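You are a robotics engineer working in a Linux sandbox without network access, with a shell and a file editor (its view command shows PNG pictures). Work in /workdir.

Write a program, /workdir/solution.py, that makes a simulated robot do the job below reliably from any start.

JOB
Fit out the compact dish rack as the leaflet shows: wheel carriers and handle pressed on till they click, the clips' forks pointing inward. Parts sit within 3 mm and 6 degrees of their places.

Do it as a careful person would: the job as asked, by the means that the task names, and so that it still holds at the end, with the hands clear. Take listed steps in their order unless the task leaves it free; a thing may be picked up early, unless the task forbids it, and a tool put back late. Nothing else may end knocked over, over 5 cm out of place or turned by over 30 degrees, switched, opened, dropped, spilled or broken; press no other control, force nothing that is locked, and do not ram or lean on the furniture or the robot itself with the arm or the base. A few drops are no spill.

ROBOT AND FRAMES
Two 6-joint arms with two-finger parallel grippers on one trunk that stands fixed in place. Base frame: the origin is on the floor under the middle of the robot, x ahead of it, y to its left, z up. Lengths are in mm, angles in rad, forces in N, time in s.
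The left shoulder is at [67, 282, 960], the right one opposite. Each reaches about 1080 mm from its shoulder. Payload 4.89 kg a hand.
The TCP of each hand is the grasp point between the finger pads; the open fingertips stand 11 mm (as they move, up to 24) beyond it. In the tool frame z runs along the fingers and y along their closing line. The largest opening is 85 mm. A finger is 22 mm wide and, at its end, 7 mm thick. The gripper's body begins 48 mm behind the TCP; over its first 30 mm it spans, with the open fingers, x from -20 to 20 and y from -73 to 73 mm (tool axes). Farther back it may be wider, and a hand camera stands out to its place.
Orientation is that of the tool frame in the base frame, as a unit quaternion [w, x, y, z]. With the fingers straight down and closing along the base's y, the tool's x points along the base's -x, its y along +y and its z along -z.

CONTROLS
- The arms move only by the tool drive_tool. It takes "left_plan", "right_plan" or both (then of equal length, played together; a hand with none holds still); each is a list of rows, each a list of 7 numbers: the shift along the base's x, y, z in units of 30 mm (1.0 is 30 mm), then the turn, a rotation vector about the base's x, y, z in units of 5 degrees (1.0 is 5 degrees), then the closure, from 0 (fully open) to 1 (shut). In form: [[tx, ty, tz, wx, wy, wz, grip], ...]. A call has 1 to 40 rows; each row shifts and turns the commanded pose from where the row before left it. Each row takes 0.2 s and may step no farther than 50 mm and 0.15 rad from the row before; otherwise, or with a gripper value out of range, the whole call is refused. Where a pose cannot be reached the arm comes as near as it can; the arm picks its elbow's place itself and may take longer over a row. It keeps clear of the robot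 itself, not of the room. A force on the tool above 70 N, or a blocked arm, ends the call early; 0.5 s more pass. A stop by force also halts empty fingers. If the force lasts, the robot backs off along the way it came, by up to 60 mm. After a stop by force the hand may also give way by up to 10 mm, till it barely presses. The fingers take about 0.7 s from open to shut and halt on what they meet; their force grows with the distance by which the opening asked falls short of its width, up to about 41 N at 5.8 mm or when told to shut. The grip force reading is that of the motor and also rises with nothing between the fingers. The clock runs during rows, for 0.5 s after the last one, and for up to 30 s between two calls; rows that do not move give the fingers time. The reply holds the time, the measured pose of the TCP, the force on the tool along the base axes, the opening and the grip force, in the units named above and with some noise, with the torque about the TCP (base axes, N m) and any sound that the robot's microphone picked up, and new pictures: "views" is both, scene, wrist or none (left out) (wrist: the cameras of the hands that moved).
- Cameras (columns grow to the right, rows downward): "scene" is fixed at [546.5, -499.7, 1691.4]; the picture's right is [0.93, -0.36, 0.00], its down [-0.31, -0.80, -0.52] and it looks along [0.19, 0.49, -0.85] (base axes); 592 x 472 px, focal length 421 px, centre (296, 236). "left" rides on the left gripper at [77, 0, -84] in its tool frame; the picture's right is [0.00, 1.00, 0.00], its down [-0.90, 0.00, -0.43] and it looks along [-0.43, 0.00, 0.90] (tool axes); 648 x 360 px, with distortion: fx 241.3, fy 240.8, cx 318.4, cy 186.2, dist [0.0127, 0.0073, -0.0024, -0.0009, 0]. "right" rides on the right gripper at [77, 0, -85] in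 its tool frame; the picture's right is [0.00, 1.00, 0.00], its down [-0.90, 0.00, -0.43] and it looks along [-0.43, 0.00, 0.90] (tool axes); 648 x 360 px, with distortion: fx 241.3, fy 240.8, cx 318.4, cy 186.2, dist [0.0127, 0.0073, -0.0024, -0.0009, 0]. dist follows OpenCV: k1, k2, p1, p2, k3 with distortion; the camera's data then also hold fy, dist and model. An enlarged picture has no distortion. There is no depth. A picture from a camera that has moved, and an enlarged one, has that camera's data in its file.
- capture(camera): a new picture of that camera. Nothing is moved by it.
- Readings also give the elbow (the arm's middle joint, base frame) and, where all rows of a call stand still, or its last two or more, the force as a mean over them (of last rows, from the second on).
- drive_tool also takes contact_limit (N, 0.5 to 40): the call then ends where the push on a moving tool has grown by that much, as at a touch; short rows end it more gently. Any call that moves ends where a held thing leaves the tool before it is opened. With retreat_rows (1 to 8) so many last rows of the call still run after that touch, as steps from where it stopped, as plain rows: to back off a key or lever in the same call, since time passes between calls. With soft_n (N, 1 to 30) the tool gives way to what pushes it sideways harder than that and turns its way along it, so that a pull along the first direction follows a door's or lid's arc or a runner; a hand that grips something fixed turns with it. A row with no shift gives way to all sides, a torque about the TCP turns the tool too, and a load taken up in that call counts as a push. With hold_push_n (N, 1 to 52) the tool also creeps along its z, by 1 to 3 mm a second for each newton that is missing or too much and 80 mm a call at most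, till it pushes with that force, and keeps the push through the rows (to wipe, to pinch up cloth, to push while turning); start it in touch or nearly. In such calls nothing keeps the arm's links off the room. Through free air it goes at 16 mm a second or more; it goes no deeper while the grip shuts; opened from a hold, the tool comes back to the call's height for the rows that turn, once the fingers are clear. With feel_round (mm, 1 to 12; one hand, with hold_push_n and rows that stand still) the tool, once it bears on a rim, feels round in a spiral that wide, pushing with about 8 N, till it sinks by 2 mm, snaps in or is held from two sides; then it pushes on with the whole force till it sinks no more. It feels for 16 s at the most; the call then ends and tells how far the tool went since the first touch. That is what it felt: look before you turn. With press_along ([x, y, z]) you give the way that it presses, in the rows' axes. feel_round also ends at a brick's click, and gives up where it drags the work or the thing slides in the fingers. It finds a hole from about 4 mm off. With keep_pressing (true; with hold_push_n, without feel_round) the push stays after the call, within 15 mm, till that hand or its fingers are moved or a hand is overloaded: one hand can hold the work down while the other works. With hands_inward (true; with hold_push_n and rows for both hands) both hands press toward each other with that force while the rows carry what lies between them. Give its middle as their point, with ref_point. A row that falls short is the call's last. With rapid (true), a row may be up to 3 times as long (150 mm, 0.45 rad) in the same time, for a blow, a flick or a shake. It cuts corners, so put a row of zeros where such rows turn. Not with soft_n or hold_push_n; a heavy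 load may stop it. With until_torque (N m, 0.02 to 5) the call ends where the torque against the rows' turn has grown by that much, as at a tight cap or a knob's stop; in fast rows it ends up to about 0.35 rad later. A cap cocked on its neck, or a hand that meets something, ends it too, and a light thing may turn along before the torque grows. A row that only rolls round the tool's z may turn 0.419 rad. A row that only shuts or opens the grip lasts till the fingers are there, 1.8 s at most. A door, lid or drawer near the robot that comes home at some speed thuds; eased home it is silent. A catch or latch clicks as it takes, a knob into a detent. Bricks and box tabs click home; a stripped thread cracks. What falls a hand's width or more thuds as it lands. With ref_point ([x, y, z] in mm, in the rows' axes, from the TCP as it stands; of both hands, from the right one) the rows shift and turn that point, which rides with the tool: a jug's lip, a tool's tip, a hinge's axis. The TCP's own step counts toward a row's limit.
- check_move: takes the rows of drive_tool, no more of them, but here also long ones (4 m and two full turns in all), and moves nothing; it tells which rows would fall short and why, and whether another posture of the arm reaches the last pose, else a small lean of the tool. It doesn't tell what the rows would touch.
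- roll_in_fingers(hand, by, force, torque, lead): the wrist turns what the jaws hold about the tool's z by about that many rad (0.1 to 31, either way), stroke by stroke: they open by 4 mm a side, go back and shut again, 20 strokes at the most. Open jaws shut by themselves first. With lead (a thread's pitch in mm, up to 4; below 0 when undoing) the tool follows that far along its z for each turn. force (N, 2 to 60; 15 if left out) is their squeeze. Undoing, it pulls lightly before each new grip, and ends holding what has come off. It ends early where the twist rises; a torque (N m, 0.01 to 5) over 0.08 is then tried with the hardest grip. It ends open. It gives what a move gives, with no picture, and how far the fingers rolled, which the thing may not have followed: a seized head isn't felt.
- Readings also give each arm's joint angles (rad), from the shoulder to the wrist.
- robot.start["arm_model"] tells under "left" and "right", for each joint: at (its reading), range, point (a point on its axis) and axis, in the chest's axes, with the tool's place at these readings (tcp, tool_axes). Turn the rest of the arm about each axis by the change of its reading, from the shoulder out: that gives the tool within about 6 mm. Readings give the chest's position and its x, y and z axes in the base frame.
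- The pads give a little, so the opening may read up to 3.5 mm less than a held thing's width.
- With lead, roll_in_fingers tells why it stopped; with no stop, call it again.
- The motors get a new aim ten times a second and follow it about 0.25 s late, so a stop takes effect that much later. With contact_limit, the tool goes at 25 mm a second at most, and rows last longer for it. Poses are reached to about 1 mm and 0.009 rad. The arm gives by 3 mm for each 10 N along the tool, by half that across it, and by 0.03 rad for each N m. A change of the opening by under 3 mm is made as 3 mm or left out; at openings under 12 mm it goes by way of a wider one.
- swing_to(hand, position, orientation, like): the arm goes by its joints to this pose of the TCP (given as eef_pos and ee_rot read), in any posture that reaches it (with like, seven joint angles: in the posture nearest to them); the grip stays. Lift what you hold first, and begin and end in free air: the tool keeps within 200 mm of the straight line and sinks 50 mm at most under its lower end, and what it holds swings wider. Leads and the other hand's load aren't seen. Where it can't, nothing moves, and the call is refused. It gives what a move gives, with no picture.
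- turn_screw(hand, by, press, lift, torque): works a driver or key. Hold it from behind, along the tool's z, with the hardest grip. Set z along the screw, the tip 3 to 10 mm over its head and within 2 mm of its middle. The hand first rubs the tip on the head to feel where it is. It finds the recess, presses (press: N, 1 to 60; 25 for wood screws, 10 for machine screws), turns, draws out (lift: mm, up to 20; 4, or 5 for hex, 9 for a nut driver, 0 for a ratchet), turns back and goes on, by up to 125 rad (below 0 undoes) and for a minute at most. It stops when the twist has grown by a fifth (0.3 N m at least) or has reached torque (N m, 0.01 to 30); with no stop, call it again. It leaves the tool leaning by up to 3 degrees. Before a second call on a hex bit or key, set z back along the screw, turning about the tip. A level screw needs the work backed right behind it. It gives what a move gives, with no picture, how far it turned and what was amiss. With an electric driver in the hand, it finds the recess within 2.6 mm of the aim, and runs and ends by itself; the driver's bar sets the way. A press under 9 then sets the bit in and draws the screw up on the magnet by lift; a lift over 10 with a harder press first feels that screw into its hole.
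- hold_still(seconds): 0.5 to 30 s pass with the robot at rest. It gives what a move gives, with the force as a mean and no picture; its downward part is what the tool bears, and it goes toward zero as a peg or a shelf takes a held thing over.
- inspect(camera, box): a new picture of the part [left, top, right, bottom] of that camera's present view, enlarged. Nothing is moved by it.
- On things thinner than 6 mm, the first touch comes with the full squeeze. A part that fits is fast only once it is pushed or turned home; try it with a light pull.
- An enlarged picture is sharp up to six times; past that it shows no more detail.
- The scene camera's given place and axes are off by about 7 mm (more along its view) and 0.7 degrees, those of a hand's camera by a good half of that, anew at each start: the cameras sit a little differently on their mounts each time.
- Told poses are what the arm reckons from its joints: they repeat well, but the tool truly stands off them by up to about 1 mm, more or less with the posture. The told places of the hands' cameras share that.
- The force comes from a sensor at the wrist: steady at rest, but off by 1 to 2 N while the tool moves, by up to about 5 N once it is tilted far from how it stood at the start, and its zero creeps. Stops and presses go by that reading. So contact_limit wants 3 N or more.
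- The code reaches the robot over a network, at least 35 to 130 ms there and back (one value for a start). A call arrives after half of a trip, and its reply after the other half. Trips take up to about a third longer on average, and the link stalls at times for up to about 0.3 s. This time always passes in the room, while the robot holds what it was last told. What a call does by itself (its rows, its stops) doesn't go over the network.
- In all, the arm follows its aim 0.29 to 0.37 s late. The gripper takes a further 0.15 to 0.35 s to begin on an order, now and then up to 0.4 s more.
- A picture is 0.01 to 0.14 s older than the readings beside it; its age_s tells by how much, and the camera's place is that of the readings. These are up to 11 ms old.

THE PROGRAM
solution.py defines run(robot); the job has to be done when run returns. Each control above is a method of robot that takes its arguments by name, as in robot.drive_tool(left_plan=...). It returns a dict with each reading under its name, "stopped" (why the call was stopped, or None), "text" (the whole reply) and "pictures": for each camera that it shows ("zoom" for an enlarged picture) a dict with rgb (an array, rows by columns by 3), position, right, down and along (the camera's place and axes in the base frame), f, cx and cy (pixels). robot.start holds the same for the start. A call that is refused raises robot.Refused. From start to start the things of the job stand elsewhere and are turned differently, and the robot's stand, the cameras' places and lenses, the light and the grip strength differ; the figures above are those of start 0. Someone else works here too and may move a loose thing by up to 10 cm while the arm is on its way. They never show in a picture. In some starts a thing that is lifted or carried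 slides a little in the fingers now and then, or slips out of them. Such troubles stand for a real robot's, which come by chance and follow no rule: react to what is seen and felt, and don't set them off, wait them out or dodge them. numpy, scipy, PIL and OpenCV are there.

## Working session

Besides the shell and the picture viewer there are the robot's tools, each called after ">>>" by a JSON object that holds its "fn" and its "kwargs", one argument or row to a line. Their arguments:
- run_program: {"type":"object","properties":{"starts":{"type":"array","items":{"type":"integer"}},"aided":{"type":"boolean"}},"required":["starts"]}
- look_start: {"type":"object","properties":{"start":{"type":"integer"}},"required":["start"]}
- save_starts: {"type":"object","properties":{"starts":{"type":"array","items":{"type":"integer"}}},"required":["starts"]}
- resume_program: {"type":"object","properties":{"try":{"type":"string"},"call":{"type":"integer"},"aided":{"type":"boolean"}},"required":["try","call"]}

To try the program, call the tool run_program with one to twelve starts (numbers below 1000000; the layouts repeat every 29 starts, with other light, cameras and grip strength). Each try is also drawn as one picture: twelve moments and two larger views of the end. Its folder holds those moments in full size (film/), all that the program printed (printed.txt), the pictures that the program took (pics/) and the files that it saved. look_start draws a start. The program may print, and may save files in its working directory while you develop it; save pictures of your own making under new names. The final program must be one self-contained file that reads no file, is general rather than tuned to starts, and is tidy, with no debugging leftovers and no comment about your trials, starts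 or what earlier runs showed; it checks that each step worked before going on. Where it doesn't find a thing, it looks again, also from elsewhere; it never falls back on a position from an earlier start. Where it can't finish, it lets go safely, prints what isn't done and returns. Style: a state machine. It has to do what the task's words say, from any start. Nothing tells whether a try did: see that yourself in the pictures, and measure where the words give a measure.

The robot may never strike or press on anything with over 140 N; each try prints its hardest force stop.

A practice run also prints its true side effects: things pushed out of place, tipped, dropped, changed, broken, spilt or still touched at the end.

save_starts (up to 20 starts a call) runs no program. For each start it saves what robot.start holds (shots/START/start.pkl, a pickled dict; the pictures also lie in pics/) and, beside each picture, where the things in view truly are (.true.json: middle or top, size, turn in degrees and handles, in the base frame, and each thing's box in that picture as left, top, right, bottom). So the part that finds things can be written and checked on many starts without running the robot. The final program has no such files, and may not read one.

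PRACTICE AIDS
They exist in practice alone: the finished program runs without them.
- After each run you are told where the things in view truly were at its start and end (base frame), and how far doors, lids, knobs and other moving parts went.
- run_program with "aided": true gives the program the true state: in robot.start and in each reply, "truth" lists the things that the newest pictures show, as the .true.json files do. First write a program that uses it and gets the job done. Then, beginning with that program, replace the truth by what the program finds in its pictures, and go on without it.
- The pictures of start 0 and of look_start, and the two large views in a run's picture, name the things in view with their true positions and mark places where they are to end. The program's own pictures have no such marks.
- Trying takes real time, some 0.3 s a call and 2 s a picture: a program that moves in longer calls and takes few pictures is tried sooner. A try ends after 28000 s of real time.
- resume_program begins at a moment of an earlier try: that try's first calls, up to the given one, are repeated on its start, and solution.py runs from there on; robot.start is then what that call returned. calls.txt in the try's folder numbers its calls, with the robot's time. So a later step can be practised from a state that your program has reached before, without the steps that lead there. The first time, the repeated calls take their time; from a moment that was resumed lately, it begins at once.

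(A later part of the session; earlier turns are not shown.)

```bash
cd /workdir && cat src/g_scene.py src/f_arm.py
```

```text
# ---------------------------------------------------------------- what stands on the table

LOOSE_SPREAD = (3, 3, 0.7, 0.003, 0.003, 0.07)
LEANING_SPREAD = (2, 2, 1.0, 0.025, 0.025, 0.03)
TUMBLED_SPREAD = (6, 6, 5, 0.15, 0.15, 0.15)
FITTED_SPREAD = (2, 2, 2, 0.02, 0.02, 0.02)
RACK_SPREAD = (4, 4, 1.5, 0.001, 0.001, 0.02)
MOVED_SPREAD = (8, 8, 4, 0.025, 0.025, 0.04)
NEAR_SPREAD = (1.5, 1.5, 1.0, 0.003, 0.003, 0.005)
HELD_SPREAD = (2.0, 0.5, 2.0, 0.012, 0.06, 0.02)
SLIPPED_SPREAD = (6.0, 0.5, 6.0, 0.015, 0.25, 0.02)
SIDEWAYS_SPREAD = (0.1, 0.6, 0.1, 0.012, 0.001, 0.02)
OFF_SEAT = 3.3


class Part:
    """A part and where it is. seat is the number of its seat once it is fitted; a propped part doesn't lie on the table."""

    def __init__(self, kind, pose, propped=False):
        self.kind, self.pose, self.propped, self.seat, self.stuck = kind, pose, propped, None, False

    @property
    def body(self):
        return Body(self.kind.solids, self.pose)

    @property
    def askew(self):
        return self.kind.rests[self.kind.rest_of(self.pose)][2, :3] @ self.pose[2, :3] < np.cos(np.radians(6))

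    def touches(self, body):
        return np.sum(depth_inside(body.solids, apply(inverse(body.pose) @ self.pose, self.kind.points)) > -1) > 10


def right_way_up(kind, pose, views, scenery):
    """The pose, or the one turned over if this is the handle and its marks say so."""
    if kind is not HANDLE:
        return pose
    kept, turned = (mark_evidence(views, Body(kind.solids, T), HANDLE_MARKS, scenery) for T in (pose, pose @ TURNED_OVER))
    return pose @ TURNED_OVER if turned > kept + 0.2 else pose


def swing(view, pose, angle):
    """A held part's pose after it has turned between the pads."""
    return twist(np.r_[0, 0, 0, angle * view.tool[:3, 1]], view.tool[:3, 3]) @ pose


def swung_to_tip(view, pose, corner):
    """A held divider's pose, swung between the pads till this lower corner lies where its narrow side is seen to end."""
    strip = view.project(apply(pose, corner + np.arange(55, -70, -0.5)[:, None] * Z))[0]
    light = light_of(view.colours(strip[None]))[0]
    change = np.abs(light[12:] - light[:-12])
    first = np.argmax(change > 0.2)
    tip = strip[first + 6 + change[first:first + 12].argmax()]
    swings = [swing(view, pose, angle) for angle in np.arange(-0.3, 0.3, 0.002)]
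    return min(swings, key=lambda T: np.linalg.norm(view.project(apply(T, corner))[0] - tip)) if change[first] > 0.2 else pose


def fit_held(view, kind, pose, scenery):
    """Measures a part in the fingers.

    A divider that is seen edge-on shows little but its tip. The handle may slide far along its length and still look much the same.
    """
    body, axes = Body(kind.solids, pose), {"axes": view.tool[:3, :3], "centre": view.tool[:3, 3]}
    eye = apply(inverse(pose), view.eye)
    if kind is DIVIDER and abs(eye[0]) < 10 and abs(eye[1]) > 40:
        pose = swung_to_tip(view, fit_pose([view], body, scenery, SIDEWAYS_SPREAD, 3, **axes)[0], 25.5 * np.sign(eye[1]) * Y)
        return fit_pose([view], Body(kind.solids, pose), scenery, HELD_SPREAD, **axes)
    pose, fit = fit_pose([view], body, scenery, HELD_SPREAD, 10, 5, **axes)
    if kind is HANDLE:
        slid = [fit_far_off([view], Body(kind.solids, body.pose @ frame(None, slide * Y)), scenery, SLIPPED_SPREAD, **axes)
                for slide in range(-60, 61, 20)]
        merits = [f.support * likeness([view], Body(kind.solids, T), scenery) * (f.count > 30) for T, f in [(pose, fit), *slid]]
        return slid[np.argmax(merits[1:])] if max(merits) > merits[0] + 0.13 else (pose, fit)
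    if fit.support < 0.8:
        swung = [fit_far_off([view], Body(kind.solids, swing(view, body.pose, angle)), scenery, SLIPPED_SPREAD, **axes)
                 for angle in ((0,) if fit.support > 0.6 else (0, -0.45, 0.45, -0.9, 0.9))]
        slipped, better = max(swung, key=lambda found: found[1].lead_over(fit))
        if better.support > 0.6 and better.lead_over(fit) > 0.2:
            return slipped, better
    return pose, fit


class Scene:
    def __init__(self):
        self.table = 740.0
        self.rack = self.holder = None
        self.top, self.strangers = np.ones(CELLS, np.uint8), np.zeros((2, *CELLS), np.float32)
        self.parts, self.lost, self.reliefs = [], [], {}

    def fixtures(self):
        return [Body(solids, pose) for solids, pose in ((RACK, self.rack), (HOLDER, self.holder)) if pose is not None]

    def bodies(self, without=None, near=None):
        """Everything known, or only what lies near a point."""
        parts = [p for p in self.parts if p is not without and (near is None or np.linalg.norm(p.pose[:2, 3] - near[:2]) < 230)]
        return self.fixtures() + [p.body for p in parts]

    def loose(self, kind=None):
        return [p for p in self.parts if p.seat is None and kind in (None, p.kind)]

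    def fitted(self, kind):
        return [p for p in self.parts if p.seat is not None and p.kind is kind]

    def host_of(self, kind):
        """The body that parts of this kind go onto, if it is in place."""
        if kind.host is None:
            return Body(RACK, self.rack)
        return next((p.body for p in self.fitted(kind.host)), None)

    def strays(self):
        """The loose parts that lie in the rack."""
        return [p for p in self.loose() if p.propped and np.all(np.abs(apply(inverse(self.rack), middle_of(p.body))[:2]) < (135, 200))]

    def still_lost(self):
        return any(self.missing(part.kind) for part in self.lost)

    def empty_seats(self, kind):
        return sorted(set(range(len(kind.seats))) - {p.seat for p in self.fitted(kind)})

    def missing(self, kind):
        return len(self.empty_seats(kind)) - len(self.loose(kind))

    def find_rack(self, survey):
        """Its rough pose. The posts and the handle's plate tell its ends apart."""
        for _, rough in survey.candidates(RACK, np.eye(4), 1, period=180):
            pose, fit = fit_pose(survey.views, Body(RACK, rough), [], RACK_SPREAD, 12)
            if fit.support > 0.35:
                return max((pose, pose @ HALF_TURN), key=lambda T: fit_pose(
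                    survey.views, Body(RACK[-7:], T), [Body(RACK[:-7], T)], (1, 1, 1, 1e-3, 1e-3, 1e-3))[1].support)
        return None

    def align(self, views):
        """Shifts one hand's views so that they show the rack where it is known to be, unless the rack has moved."""
        fitted = [part for part in self.parts if part.seat is not None]
        rack, fit = fit_pose(views, Body(RACK, self.rack), [part.body for part in fitted], NEAR_SPREAD, 4)
        log("  aligned", rack[:3, 3] - self.rack[:3, 3], round(fit.support, 2))  #DEV
        if fit.support < 0.45:
            moved, better = fit_far_off(views, Body(RACK, self.rack), [], MOVED_SPREAD)
            if better.lead_over(fit) > 0.1:
                for part in fitted:
                    part.pose = moved @ inverse(self.rack) @ part.pose
                self.rack = rack = moved
        for view in views:
            view.tool = self.rack @ inverse(rack) @ view.tool

    def find_holder(self, survey):
        """The block that the dividers stand in, as long as one of them is left there."""
        found = [(0.5, self.holder)]
        for slot, period in zip(HOLDER_SLOTS, (360, 180)):
            stocked = HOLDER + [Solid(apply(slot, s.corners), s.tint, s.radius) for s in DIVIDER.solids]
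            for _, rough in survey.candidates(stocked, np.eye(4), 7, period, "white"):
                if not Part(DIVIDER, rough).touches(Body(RACK, self.rack)):
                    pose, fit = fit_pose(survey.views, Body(stocked, rough), [Body(RACK, self.rack)], LOOSE_SPREAD, 9)
                    found.append((fit.support, pose))
        return max(found, key=lambda f: f[0])[1]

    def fit_tumbled(self, views, kind, rough, scenery):
        """The pose and fit of a part that may lie any way, and whether it is propped up rather than level on the table."""
        pose, fit = fit_far_off(views, Body(kind.solids, rough), scenery, TUMBLED_SPREAD)
        level, level_fit = fit_pose(views, Body(kind.solids, kind.settled(pose, self.table)), scenery, LOOSE_SPREAD, 4)
        return (pose, fit, True) if fit.lead_over(level_fit) > 0.1 else (level, level_fit, False)

    def locate(self, views, part, scenery):
        """Measures a loose part. One that doesn't fit as it is thought to lie may be leaning on something."""
        spread = LEANING_SPREAD if part.propped else LOOSE_SPREAD
        pose, fit = fit_pose(views, part.body, scenery, spread, 10, 5 if len(views) == 1 else 1)
        if fit.support < 0.8:
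            other, better, propped = self.fit_tumbled(views, part.kind, part.pose, scenery)
            if better.support > 0.6 and better.lead_over(fit) > 0.15:
                pose, fit, part.propped = other, better, propped
        part.pose = right_way_up(part.kind, pose, views, scenery)
        return fit

    def sightings(self, survey, propped):
        """Everything that may be a part that lies on the table or is propped up in one of these poses, with a score."""
        fixed = self.bodies()
        for part in propped:
            part.pose, fit = fit_pose(survey.views, part.body, fixed, LEANING_SPREAD, 6)
            yield fit.support * likeness(survey.views, part.body, fixed), part
        for kind in LEAFLET_ORDER:
            count = len(self.empty_seats(kind))
            for rank, rest in enumerate(kind.looks if count else ()):
                period = 360 // len(kind.twins) if abs(rest[2, 2]) > 0.9 else 360
                for merit, rough in survey.candidates(kind.solids, rest, count + 3, period):
                    pose, fit = fit_pose(survey.views, Body(kind.solids, rough), fixed, LOOSE_SPREAD, 9)
                    score = 0.93 ** rank * np.sqrt(merit) * fit.support * likeness(survey.views, Body(kind.solids, pose), fixed)
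                    yield score, Part(kind, pose)

    def odd_sightings(self, survey, kind):
        """Everything that may be a lost part of this kind that fell onto other things, with a score."""
        known, host, last = self.bodies(), self.host_of(kind), [p.pose for p in self.lost if p.kind is kind]
        floor, ground = self.heights([Body(BOARD, self.rack), *self.fixtures()[1:]]), cv2.dilate(self.heights(known), disc(4))
        roughs = [host.pose @ kind.seats[seat] for seat in self.empty_seats(kind) if host]
        for pose in last:
            points = apply(pose, kind.points)
            roughs.append(shifted(pose, (self.table + ground[cells_of(points)] - points[:, 2]).max() * Z))
        away = np.min([np.linalg.norm(PLACES - pose[:2, 3], axis=-1) for pose in last], axis=0)
        unfurnished = (depth_within(~opened(self.strangers[1] > 0, 45)) > 12) & (survey.top > 0)
        for near, far, count in ((0, 50, 16), (50, 100, 10), (100, 190, 8)):
            roughs += survey.tumbled(kind, known, floor, ground, unfurnished & (away >= near) & (away < far), count)
        found, random = [], np.random.default_rng(0)
        for _ in range(3):
            for rough in roughs:
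                pose, fit, propped = self.fit_tumbled(survey.views, kind, rough, known)
                part = Part(kind, pose, propped)
                score = 0.85 * fit.support * np.sqrt(likeness(survey.views, part.body, known, 0.9))
                score *= ramp(fit.count, 0, 80) * ramp(away[cells_of(middle_of(part.body))], 600, 80)
                log("  odd", kind.name, middle_of(part.body).round(), round(fit.support, 2), fit.count, round(score, 2), round(self.sunk(part), 1))  #DEV
                found.append((score * (self.sunk(part) < 4), part))
            found.sort(key=lambda sighting: -sighting[0])
            found = [f for k, f in enumerate(found) if all(kind.offset(f[1].pose, g[1].pose) > 5 for g in found[:k])]
            roughs = [twist(random.normal(0, TUMBLED_SPREAD), middle_of(part.body)) @ part.pose for _, part in found[:5] * 3]
        return [sighting for sighting in found if sighting[0] > 0.36]

    def sunk(self, part):
        """How deep a part would reach into the table or the wooden things on it."""
        points = apply(part.pose, part.kind.points)
        floor = self.heights([Body(BOARD, self.rack), *self.fixtures()[1:]])
        return np.max(self.table + cv2.erode(floor, disc(4))[cells_of(points)] - points[:, 2])

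    def admit(self, sightings, least):
        """Takes the best sightings for parts, as long as they are wanted and their place is free."""
        for score, part in sorted(sightings, key=lambda sighting: -sighting[0]):
            rivals = [p.body for p in self.parts if p.kind is part.kind] if part.propped else self.bodies()
            if score > least and self.missing(part.kind) and not any(map(part.touches, rivals)):
                part.score = score  #DEV
                self.parts.append(part)

    def check_fitted(self, views):
        """Counts a fitted part as loose again if it isn't seen on its seat."""
        fitted = [p for p in self.parts if p.seat is not None]
        for part in fitted:
            scenery = self.fixtures() + [p.body for p in fitted if p is not part]
            pose, fit = fit_pose(views, part.body, scenery, FITTED_SPREAD, 6)
            if fit.support < 0.65 or part.kind.offset(pose, part.pose) > OFF_SEAT:
                other, better = fit_far_off(views, part.body, scenery, TUMBLED_SPREAD)
                pose, fit = (other, better) if better.lead_over(fit) > 0.15 else (pose, fit)
            log("  fitted", part.kind.name, part.seat, round(part.kind.offset(pose, part.pose), 1), round(fit.support, 2), fit.count)  #DEV
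            if fit.support < 0.3 or part.kind.offset(pose, part.pose) > (part.kind.engage if part.kind.clicks else OFF_SEAT):
                part.pose, part.propped, part.seat, part.stuck = pose, True, None, False

    def take_stock(self, survey):
        """Replaces the loose parts and the unknown obstacles by what the survey shows."""
        self.check_fitted(survey.views)
        before = self.loose()
        propped = [Part(p.kind, p.pose, propped=True) for p in before if p.propped]
        self.parts = [p for p in self.parts if p.seat is not None]
        self.holder = self.find_holder(survey)
        if self.holder is not None:
            propped += [Part(DIVIDER, self.holder @ slot, propped=True) for slot in HOLDER_SLOTS]
        sightings = list(self.sightings(survey, propped))
        self.admit(sightings, 0.45)
        self.lost = [p for p in self.lost + before if self.missing(p.kind) and not any(p.touches(q.body) for q in self.loose(p.kind))]
        self.admit(sightings + [s for kind in {p.kind for p in self.lost} for s in self.odd_sightings(survey, kind)], 0.3)
        for part in self.loose():
            self.locate(survey.views, part, self.bodies(part, near=part.pose[:3, 3]))
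        self.top, self.strangers = survey.top, np.array(survey.strangers(self.bodies()))

    def relief(self, body):
        """The cells that a body covers, and its heights above the table there."""
        key = id(body.solids), body.pose.tobytes()
        if key not in self.reliefs:
            rows, columns = cells_of(apply(body.pose, corners_of(body.solids)))
            window = np.s_[rows.min():rows.max() + 1, columns.min():columns.max() + 1]
            above = np.insert(PLACES[window], 2, self.table + 500, axis=-1)
            drop = first_hit(body, above.reshape(-1, 3), -Z)[0].reshape(above.shape[:2])
            self.reliefs[key] = window, np.maximum(500 - drop, 0)
        return self.reliefs[key]

    def heights(self, bodies):
        heights = np.zeros(CELLS, np.float32)
        for window, relief in map(self.relief, bodies):
            heights[window] = np.maximum(heights[window], relief)
        return heights


class Obstacles:
    """Height maps of all but one part. Whatever is above them can also go straight up."""

    def __init__(self, scene, without=None):
        self.table = scene.table
        heights, possible = np.maximum(scene.strangers[0], scene.heights(scene.bodies(without))), scene.strangers[1]
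        self.tight, self.roomy, self.ample = (self.grown(heights, margin) for margin in (2.0, 9.0, 20.0))
        self.doubtful = self.grown(possible, 6.0)
        self.wide = self.table + cv2.dilate(heights, np.ones((41, 41), np.uint8))
        self.room = np.minimum(depth_within(heights == 0), depth_within(scene.top > 0))

    def grown(self, heights, margin):
        heights = cv2.dilate(heights, disc(margin))
        return self.table + heights + margin * (heights > 0)

    def placed(self, arm, joints, points):
        """Cells and heights of points in the tool frame, and whether the links behind the hand are clear."""
        poses, (bend, end, inner, outer) = arm.links(joints)
        points = apply_each(poses.astype(np.float32), points.astype(np.float32))
        links = np.stack([outer, inner, (inner + end) / 2, end, 1.3 * end - 0.3 * inner, 0.8 * end + 0.2 * bend], axis=1)
        return cells_of(points), points[..., 2], (links[..., 2] - 62 > self.wide[cells_of(links)]).all(axis=1)

    def cost(self, arm, joints, points):
        """How close the arm and these points come to things; infinite where they touch."""
        cells, height, clear = self.placed(arm, joints, points)
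        close = (height < self.roomy[cells]).sum(axis=1)
        cost = 1.5 * ramp(close, -10, 40) * (close > 0) + 3.0 * (height < self.doubtful[cells]).any(axis=1)
        return np.where(clear & (height > self.tight[cells]).all(axis=1), cost, np.inf)

    def passable(self, arm, joints, points):
        """Whether there is room enough to move through these postures at speed."""
        cells, height, clear = self.placed(arm, joints, points)
        return clear.all() and (height > np.maximum(self.ample[cells], self.table + 20)).all()


# ---------------------------------------------------------------- arms

UPPER_ARM, FOREARM, WRIST_OFFSET, WRIST_AHEAD, WRIST_TO_TCP = 425.0, 392.1, 134.0, 100.0, 242.0
FULL_OPENING = 85.0
CAMERA_AXES = np.array([[0, 1, 0], [-0.9026, 0, -0.4305], [-0.4305, 0, 0.9026]]).T
DOWN = np.diag([-1.0, 1.0, -1.0])
FRAME_SIZE = np.array([648.0, 360.0])


class Mishap(Exception):
    """A step didn't work out."""


class Arm:
    """One arm with its gripper and camera.

    Joints are given as: azimuth, shoulder, elbow, wrist pitch, wrist lean and roll.
    """

    def __init__(self, robot, side):
        self.robot, self.side, self.reply = robot, side, robot.start
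        self.inward = -1.0 if side == "left" else 1.0
        self.base = np.add(robot.start["chest position"], robot.start["arm_model"][side]["point"][0])
        self.aim = self.pose
        self.parked = frame(turn(Z, -25 * self.inward) @ DOWN, (430, -560 * self.inward, 1080))
        self.opening, self.snags, self.heard = FULL_OPENING, [], set()
        picture = robot.start["pictures"][side]
        self.lens = picture["f"], np.array([picture["cx"], picture["cy"]])
        self.told_mount = frame(Rotation.from_matrix(CAMERA_AXES).as_matrix(),
                                apply(inverse(self.pose), picture["position"]))
        self.mount, self.finger_view = self.told_mount, None

    @property
    def pose(self):
        w, x, y, z = self.reply[self.side + "_ee_rot"]
        return frame(Rotation.from_quat([x, y, z, w]).as_matrix(), self.reply[self.side + "_eef_pos"])

    @property
    def width(self):
        return float(self.reply[self.side + "_width"])

    @property
    def force(self):
        return np.array(self.reply[self.side + "_wrist_force"], float)

    def height_over(self, tool):
        return self.pose[2, 3] - tool[2, 3]

    def joints_for(self, poses):
        """Joint angles for tool poses in the arm's usual posture, and whether they are within reach."""
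        poses = np.asarray(poses)
        tool_x, tool_z = poses[..., :3, 0], poses[..., :3, 2]
        wrist = poses[..., :3, 3] - WRIST_TO_TCP * tool_z - self.base
        radius = np.maximum(np.hypot(wrist[..., 0], wrist[..., 1]), WRIST_OFFSET)
        azimuth = np.arctan2(wrist[..., 1], wrist[..., 0]) - self.inward * np.arcsin(WRIST_OFFSET / radius)
        ahead = np.stack([np.cos(azimuth), np.sin(azimuth), 0 * azimuth], axis=-1)
        left = np.cross(Z, ahead)
        link = unit(np.cross(tool_z, left))
        inner = wrist - WRIST_AHEAD * link
        out, up = (inner * ahead).sum(-1), inner[..., 2]
        cosine = (out ** 2 + up ** 2 - UPPER_ARM ** 2 - FOREARM ** 2) / (2 * UPPER_ARM * FOREARM)
        elbow = np.arccos(np.clip(cosine, -1, 1))
        shoulder = np.arctan2(out, up) - np.arctan2(FOREARM * np.sin(elbow), UPPER_ARM + FOREARM * np.cos(elbow))
        pitch = np.arctan2(link[..., 2], (link * ahead).sum(-1))
        lean = np.arcsin(np.clip((tool_z * left).sum(-1), -1, 1))
        roll = np.arctan2((np.cross(link, tool_x) * tool_z).sum(-1), -(link * tool_x).sum(-1))
        within = (elbow > 0.16) & (elbow < 2.6) & (np.abs(roll) < 2.98) & (np.abs(lean) < 1.15) & (np.abs(pitch) < 1.3)
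        meets_forearm = (-self.inward * lean > 0.92) & (pitch > -0.05)
        return np.stack([azimuth, shoulder, elbow, pitch, lean, roll], axis=-1), within & ~meets_forearm

    def drawn_back(self, pose):
        """The pose, brought as much nearer as the arm needs to reach it."""
        back = unit((self.base - pose[:3, 3]) * (1, 1, 0))
        tries = np.array([shifted(pose, distance * back) for distance in range(0, 120, 4)])
        return tries[np.argmax(self.joints_for(tries)[0][:, 2] > 0.16)]

    def links(self, joints):
        """Tool poses for joint angles, with the elbow, the forearm's end and the two wrist centres."""
        azimuth, shoulder, elbow, pitch, lean, roll = np.moveaxis(np.asarray(joints, float)[..., None], -2, 0)
        ahead = np.cos(azimuth) * X + np.sin(azimuth) * Y
        left = np.cross(Z, ahead)
        bend = self.base + UPPER_ARM * (np.sin(shoulder) * ahead + np.cos(shoulder) * Z)
        end = bend + FOREARM * (np.sin(shoulder + elbow) * ahead + np.cos(shoulder + elbow) * Z)
        inner = end + self.inward * WRIST_OFFSET * left
        link = np.cos(pitch) * ahead + np.sin(pitch) * Z
        outer = inner + WRIST_AHEAD * link
        tool_z = np.cos(lean) * np.cross(left, link) + np.sin(lean) * left
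        tool_x = -np.cos(roll) * link + np.sin(roll) * np.cross(tool_z, link)
        poses = np.zeros(tool_z.shape[:-1] + (4, 4))
        poses[..., :3, :] = np.stack([tool_x, np.cross(tool_z, tool_x), tool_z, outer + WRIST_TO_TCP * tool_z], axis=-1)
        poses[..., 3, 3] = 1
        return poses, (bend, end, inner, outer)

    def follow(self, poses, step=40.0, rest=1, **options):
        """Drives through poses in rows of at most step mm. Returns why it stopped early, or None."""
        rows, last = [], self.aim
        for pose in poses:
            shift, rotation = pose[:3, 3] - last[:3, 3], rotation_between(last, pose)
            count = int(max(1, np.ceil(np.linalg.norm(shift) / step), np.ceil(np.linalg.norm(rotation) / 0.14)))
            rows += [[*(shift / 30 / count), *(np.degrees(rotation) / 5 / count)]] * count
            last = pose
        rows += [[0.0] * 6] * rest
        closure = 1 - self.opening / FULL_OPENING
        for first in range(0, len(rows), 40):
            plan = [[float(v) for v in (*row, closure)] for row in rows[first:first + 40]]
            self.reply = self.robot.drive_tool(**{self.side + "_plan": plan}, **options)
            self.heard.update(str(self.reply.get("heard", "")).replace(",", " ").split())
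            if self.reply["stopped"]:
                self.aim = self.pose
                return str(self.reply["stopped"])
        self.aim = last
        return None

    def settle(self, pose):
        """Goes to a pose nearby, and corrects by what the joints read."""
        for _ in range(3):
            shift, angle = gap(self.pose, pose)
            if shift > 0.6 or angle > 0.35:
                self.aim = self.pose
                self.follow([pose], step=15)
        self.aim = pose

    def set_opening(self, opening):
        if opening != self.opening:
            self.opening = float(opening)
            self.follow([], rest=3)

    def snap(self, box):
        reply = self.robot.inspect(camera=self.side, box=[int(round(v)) for v in box])
        return View(reply["pictures"]["zoom"], self.told_mount, self.mount, self.width)

    def look_at(self, points, margin):
        """An enlarged picture that holds the points with so many mm around them."""
        focal, centre = self.lens
        q = apply(inverse(self.pose @ self.mount), points)
        depth = np.maximum(q[:, 2:], 30)
        low = np.clip(focal * (q[:, :2] - margin) / depth + centre, 0, FRAME_SIZE).min(axis=0)
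        high = np.clip(focal * (q[:, :2] + margin) / depth + centre, 0, FRAME_SIZE).max(axis=0)
        size = FRAME_SIZE * np.clip(((high - low) / FRAME_SIZE).max(), 1 / 6, 1)
        low = np.clip((low + high - size) / 2, 0, FRAME_SIZE - size)
        return self.snap([*low, *(low + size)])
```

```bash
cd /workdir && sed -n 1,75p runs/023_start31/log.txt | cut -c1-220; sed -n 50,66p runs/023_start31/calls.txt | cut -c1-300; cat devtail.py st.py
```

```text
[0] == survey
[24] calibrated left [774.84  44.69 740.63] 0.8238673698021964 [2.35 1.28 4.5 ]
[24] calibrated right [773.44  44.04 742.35] 0.820068320581833 [-0.38  1.74  3.43]
[24]   aligned [ 0.69  0.33 -0.84] 0.83
[24]   aligned [-0.67 -0.35  0.83] 0.84
[24] stock {} divi.r0^(866,-187)0.84 divi.r0^(869,-227)0.84 divi.r0^(872,-266)0.79 whee.r0(743,-244)0.76 tine.r0(654,381)0.69 tine.r0(1021,391)0.68 tine.r0(800,347)0.68 whee.r1(645,-208)0.68 tine.r0(858,343)0.68 bask.r0(
[24] == choose
[24] MOVE wheel carrier right r0(743,-244) > S0 w36 tilt 0/0 cost 0.7
[24] == approach
[26]     look#0 wheel carrier shift [ 0.55 -0.84  0.1 ] rot [-0.   -0.06  0.12] support 0.91 n 221
[26] == grasp
[31]     down off [-0.05  0.31  0.21] 0.1deg F [-0.3 -0.3  0.1] M [ 0.06 -0.04  0.01] w 46.0  
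[32]     shut off [-0.05  0.41  0.31] 0.1deg F [-0.4 -0.4  0.2] M [ 0.05 -0.06  0.01] w 36.0  
[33] == carry
[35]     look#1 wheel carrier shift [-0.37 -1.3   0.28] rot [-1.47  0.31 -0.1 ] support 0.76 n 120
[35] == insert
[36]     look#2 rack shift [ 0.16 -1.16  0.23] rot [ 0.05  0.03 -0.04] support 0.80 n 562
[38]     in off [ 0.34 -0.07  5.3 ] 0.1deg F [-0.1 -0.4  0.2] M [0.05 0.01 0.02] w 36.0 contact 
[39]     pressed off [ 0.34 -0.07  5.3 ] 0.1deg F [-1.3 -0.9  4.2] M [0.05 0.03 0.02] w 36.0  
[40]     pressed off [ 0.34 -0.07  5.3 ] 0.1deg F [-3.  -1.3 10.3] M [0.01 0.1  0.02] w 36.0  
[41]     pressed off [ 0.34 -0.07  5.3 ] 0.1deg F [-4.1 -1.7 14.4] M [0.01 0.15 0.02] w 36.0  
[42]     pressed off [0.44 0.03 4.5 ] 0.1deg F [-5.1 -2.1 19.4] M [0.   0.21 0.02] w 36.0  
[43]     HEARD snap None
[43]     pressed off [0.44 0.03 0.7 ] 0.1deg F [-4.4 -1.2 16.5] M [-0.08  0.17  0.02] w 36.0  snap
[44]     eased off [0.44 0.03 0.7 ] 0.1deg F [ 0.  -0.4  0. ] M [0.   0.   0.01] w 36.0  
[44] == release
[46] == verify
[48]     look#3 wheel carrier shift [ 0.09 -0.01  0.63] rot [ 0.4  -0.04  0.09] support 0.93 n 149
[48] == choose
[48] MOVE wheel carrier right r1(645,-208) > r0(738,-258) w36 tilt 60/30 cost 7.3
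[48] == approach
[50]     look#4 wheel carrier shift [-1.55 -1.74 -0.58] rot [ 0.01 -0.01  0.14] support 0.96 n 206
[50] == grasp
[53]     down off [-0.2  -0.18 -0.25] 0.1deg F [-2.6 -2.  -0.1] M [ 0.2  -0.15  0.08] w 46.5  
[54]     table off [-0.5  -0.18 -1.85] 0.1deg F [-2.3 -1.6  0.5] M [ 0.22 -0.17  0.05] w 46.5 contact 
[56]     shut off [-0.6  -0.08  0.15] 0.1deg F [-2.2 -1.6 -0.4] M [ 0.21 -0.14  0.05] w 36.0  
[57] TROUBLE the right hand was stopped as it rose
[58] == recover
[60] == survey
[83]   aligned [ 0.53  0.25 -0.6 ] 0.81
[83]   aligned [-0.36 -0.22  0.7 ] 0.83
[83]   fitted wheel carrier 0 0.7 0.8 290
[83]   odd wheel carrier [ 836. -118.  764.] 0.3 250 0.05 19.8
[83]   odd wheel carrier [702. 205. 765.] 0.26 243 0.02 19.5
[83]   odd wheel carrier [844. 204. 764.] 0.38 298 0.02 19.8
[83]   odd wheel carrier [ 625. -227.  752.] 0.05 450 0.02 -0.1
[83]   odd wheel carrier [ 604. -235.  783.] 0.32 330 0.21 5.8
[83]   odd wheel carrier [ 607. -234.  783.] 0.43 306 0.3 6.4
[83]   odd wheel carrier [ 605. -231.  789.] 0.3 302 0.19 3.5
[83]   odd wheel carrier [ 604. -238.  776.] 0.4 282 0.29 10.7
[83]   odd wheel carrier [ 598. -250.  764.] 0.42 321 0.28 0.0
[83]   odd wheel carrier [ 606. -234.  783.] 0.44 302 0.31 6.3
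[83]   odd wheel carrier [ 596. -252.  764.] 0.54 315 0.39 0.0
[83]   odd wheel carrier [ 604. -235.  782.] 0.33 321 0.22 8.1
[83]   odd wheel carrier [ 605. -234.  781.] 0.36 282 0.25 5.4
[83]   odd wheel carrier [ 593. -255.  765.] 0.88 310 0.67 -0.4
[83]   odd wheel carrier [ 604. -236.  779.] 0.27 311 0.17 -0.4
[83]   odd wheel carrier [ 604. -231.  785.] 0.3 329 0.18 6.8
[83]   odd wheel carrier [ 604. -232.  781.] 0.4 250 0.24 2.8
[83]   odd wheel carrier [ 593. -255.  765.] 0.88 311 0.67 -0.4
[83]   odd wheel carrier [ 604. -238.  783.] 0.37 303 0.26 -2.7
[83]   odd wheel carrier [ 603. -239.  781.] 0.42 286 0.29 9.5
[83]   odd wheel carrier [ 593. -255.  765.] 0.88 310 0.67 -0.4
[83]   odd wheel carrier [ 593. -255.  765.] 0.88 310 0.67 -0.4
[83]   odd wheel carrier [ 593. -255.  765.] 0.88 310 0.67 -0.4
[83]   odd wheel carrier [ 593. -255.  765.] 0.88 310 0.67 -0.4
[83]   odd wheel carrier [ 593. -255.  765.] 0.88 310 0.67 -0.4
[83]   odd wheel carrier [ 593. -255.  765.] 0.88 310 0.67 -0.4
[83]   odd wheel carrier [ 710. -136.  780.] 0.8 275 0.25 -15.7
[83]   odd wheel carrier [ 593. -255.  765.] 0.89 310 0.67 -0.4
[83]   odd wheel carrier [ 593. -255.  765.] 0.88 310 0.67 -0.4
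[83]   odd wheel carrier [ 593. -255.  765.] 0.88 310 0.67 -0.4
[83]   odd wheel carrier [ 701. -120.  812.] 0.42 247 0.11 -36.0
[83]   odd wheel carrier [653. -46. 765.] 0.46 188 0.07 19.7
[83]   odd wheel carrier [658. -65. 764.] 0.25 210 0.04 19.8
50 128.6 s inspect
51 130.7 s drive_tool
52 131.7 s drive_tool
53 135.1 s drive_tool
54 136.5 s drive_tool
55 137.6 s drive_tool
56 139.3 s drive_tool
57 140.9 s drive_tool
58 141.0 s capture
59 143.1 s drive_tool
60 144.6 s drive_tool
61 150.9 s drive_tool
62 155.0 s drive_tool
63 155.1 s inspect
64 159.2 s drive_tool
65 159.3 s inspect
66 164.0 s drive_tool


import pickle, time, traceback
from PIL import Image
np.set_printoptions(precision=2, suppress=True, linewidth=200, legacy='1.25')
LOG = None; SHOWN = []; CALLS = [0]; JOB = [None]
def log(*a):
    global LOG
    if LOG is None: LOG = open('log.txt', 'w')
    print('[%d]' % CALLS[0], *a, file=LOG, flush=True)
    if a[0] == '==' and a[1] in ('choose', 'survey') and JOB[0]: dump(JOB[0])
def dump(j):
    sc = j.scene
    if sc.rack is None: return
    d = dict(rack=sc.rack, table=sc.table, holder=sc.holder, top=sc.top, strangers=np.array(sc.strangers, np.float16), parts=[(LEAFLET_ORDER.index(p.kind), p.pose, p.propped, p.seat) for p in sc.parts],
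             mounts=[a.mount for a in j.arms], told=[a.told_mount for a in j.arms], opening=[a.opening for a in j.arms])
    import gzip
    pickle.dump(d, gzip.open('state%03d.gz' % CALLS[0], 'wb', 1))
def log_move(m):
    k = m.part.kind; d = lambda P: 'r%d(%d,%d)' % (k.rest_of(P), P[0, 3], P[1, 3])
    log('MOVE', k.name, m.arm.side, d(m.part.pose), '>', d(m.goal) if m.seat is None else 'S%d' % m.seat, 'w%d' % m.grasp.width,
        'tilt %d/%d' % (round(tilt_of(m.part.pose @ m.grasp.tool)), round(tilt_of(m.goal @ m.grasp.tool))), 'cost %.1f' % m.cost)
def log_stock(sc):
    log('stock', {k.name: sc.missing(k) for k in LEAFLET_ORDER if sc.missing(k)}, ' '.join('%s.r%d%s(%d,%d)%.2f' % (p.kind.name[:4], p.kind.rest_of(p.pose), '^' * p.propped, *p.pose[:2, 3], p.score) for p in sc.loose()))
def log_arm(a, tag, T):
    r = a.reply
    log('   ', tag, 'off', a.pose[:3, 3] - T[:3, 3], '%.1fdeg' % gap(a.pose, T)[1], 'F', a.force, 'M', np.array(r[a.side + '_moment']), 'w', a.width, 'contact' if 'as was asked' in str(r['stopped']) else (r['stopped'] or '')[:140], r.get('heard', ''))
def show(view, body, pose, fit, scenery):
    name = {id(k.solids): k.name for k in LEAFLET_ORDER}.get(id(body.solids), 'rack')
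    log('    look#%d' % len(SHOWN), name, 'shift', middle_of(Body(body.solids, pose)) - middle_of(body), 'rot', np.degrees(rotation_between(body.pose, pose)), 'support %.2f n %d' % (fit.support, fit.count))
    im = (255 * (np.clip(view.rgb - 5, 0, 255) / 255) ** (1 / 1.4)).astype(np.uint8)
    p = outline(view, Body(body.solids, pose), [view.fingers, *scenery])[0]
    for q in view.project(p)[0]: cv2.circle(im, tuple(int(v) for v in np.round(q)), 1, (255, 0, 0), -1)
    Image.fromarray(im).save('look%03d.jpg' % len(SHOWN), quality=85)
    SHOWN.append(1)
    pickle.dump((view.pic, view.tool, view.mount, view.width, name, body.pose, pose, [({id(k.solids): k.name for k in LEAFLET_ORDER}.get(id(b.solids), 'rack' if b.solids is RACK else 'holder'), b.pose) for b in scenery]), open('look%03d.pkl' % (len(SHOWN) - 1), 'wb'))
_init = View.__init__
def _vinit(self, picture, told_mount, mount, width):
    _init(self, picture, told_mount, mount, width); self.pic, self.width = dict(picture), width
View.__init__ = _vinit
_S = Survey.__init__
def _sinit(self, views, table):
    _S(self, views, table)
    pickle.dump([(v.pic, v.tool, v.mount, v.width) for v in views], open('survey%03d.pkl' % CALLS[0], 'wb'))
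Survey.__init__ = _sinit
class Rec:
    def __init__(s, robot): s._r = robot; s.start = robot.start; s.Refused = robot.Refused
    def __getattr__(s, n):
        f = getattr(s._r, n)
        def g(**kw):
            CALLS[0] += 1
            r = f(**kw)
            if r.get('heard') or 'force on the tool' in str(r.get('stopped')) and 'as was asked' not in str(r.get('stopped')): log('    HEARD', r.get('heard'), str(r.get('stopped'))[:150])
            if r.get('time', 0) > LIMIT: raise SystemError('dev time limit')
            if 'truth' in r: TRUTH[CALLS[0]] = r['truth']
            return r
        return g
RESUME = None; LIMIT = 2600; TRUTH = {}
def trouble(j, m):
    log('TROUBLE', m)
    r = j.arms[0].robot.capture(camera='scene')
    Image.fromarray(np.array(r['pictures']['scene']['rgb'])[..., :3]).save('trouble%03d.jpg' % CALLS[0], quality=90)
def run(robot):
    t0 = time.time()
    j = JOB[0] = Job(Rec(robot)) if RESUME is None else RESUME(Rec(robot))
    try: j.run()
    finally: pickle.dump(TRUTH, open('truth.pkl', 'wb')); log('real time', round(time.time() - t0), 'cpu', round(time.process_time()), 'robot time', j.arms[0].reply['time'], j.arms[1].reply['time'])
"""load dev states"""
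import gzip,pickle,sys,time,glob,numpy as np
src=''.join(open(f).read() for f in sorted(glob.glob('/workdir/src/*.py')))
open('/tmp/allsrc.py','w').write(src)
log=show=log_move=log_arm=log_stock=lambda *a:None
exec(compile(src,'/tmp/allsrc.py','exec'))
from PIL import Image
np.set_printoptions(precision=2,suppress=True,linewidth=200,legacy='1.25')
class FakeRobot:
    def __init__(s,n): s.start=pickle.load(open(f'/workdir/shots/{n}/start.pkl','rb'))
def state(run,call):
    n=int(run.split('start')[1]); d=pickle.load(gzip.open(f'/workdir/runs/{run}/state{call:03d}.gz'))
    j=Job(FakeRobot(n%29 if n>19 else n)); sc=j.scene
    sc.rack,sc.table,sc.holder,sc.top,sc.strangers=d['rack'],d['table'],d['holder'],d['top'],d['strangers'].astype(np.float32)
    for k,p,pr,seat in d['parts']:
        sc.parts.append(Part(LEAFLET_ORDER[k],p,pr)); sc.parts[-1].seat=seat
    for a,m in zip(j.arms,d['mounts']): a.mount=m
    return j
def setpose(a,T):
    q=Rotation.from_matrix(T[:3,:3]).as_quat(); a.reply={**a.reply,a.side+'_ee_rot':np.roll(q,1),a.side+'_eef_pos':T[:3,3]}; a.aim=T
SOL={k.name:k.solids for k in LEAFLET_ORDER}; SOL['rack']=RACK; SOL['holder']=HOLDER
def look(run,n):
    pic,tool,mount,width,name,pose0,pose,sc=pickle.load(open(f'/workdir/runs/{run}/look{n:03d}.pkl','rb'))
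    v=View(pic,np.eye(4),mount,width); v.tool=tool
    return v,SOL[name],pose0,pose,[Body(SOL[n],p) for n,p in sc]
def survey(run,call):
    V=[]
    for pic,tool,mount,width in pickle.load(open(f'/workdir/runs/{run}/survey{call:03d}.pkl','rb')):
        v=View(pic,np.eye(4),mount,width); v.tool=tool; V.append(v)
    return V
def draw(view,bodies,scenery=(),scale=1,gain=1.5,edges=None):
    im=(255*(np.clip(view.rgb-5,0,255)/255)**(1/gain)).astype(np.uint8)
    im=cv2.resize(im,None,fx=scale,fy=scale,interpolation=cv2.INTER_CUBIC)
    for b in bodies:
        p,n,c=outline(view,b,[view.fingers]+[s for s in scenery if s is not b])
        if not len(p): continue
        px=view.project(p)[0]
        col=np.tile((255,0,0),(len(p),1))
        if edges:
            _,pl,st=edge_strengths(view,p,n,c,8); sc=view.focal/view.project(p)[1]
            ok=((np.abs(pl)<1.3*(.7+.25*sc)[:,None])&(st>.15)).any(1); col[ok]=(0,255,0)
        for q,k in zip((px+.5)*scale-.5,col): cv2.circle(im,tuple(np.round(q).astype(int)),0 if scale<2 else 1,tuple(int(v) for v in k),-1)
    return im
def tile(ims,cols,out='/tmp/s.png'):
    h=max(i.shape[0] for i in ims); w=max(i.shape[1] for i in ims)
    W=np.zeros((h*((len(ims)+cols-1)//cols),w*cols,3),np.uint8)
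    for j,i in enumerate(ims):
        if i.ndim==2: i=np.dstack([i]*3)
        W[h*(j//cols):h*(j//cols)+i.shape[0],w*(j%cols):w*(j%cols)+i.shape[1]]=i
    Image.fromarray(W).save(out)
```

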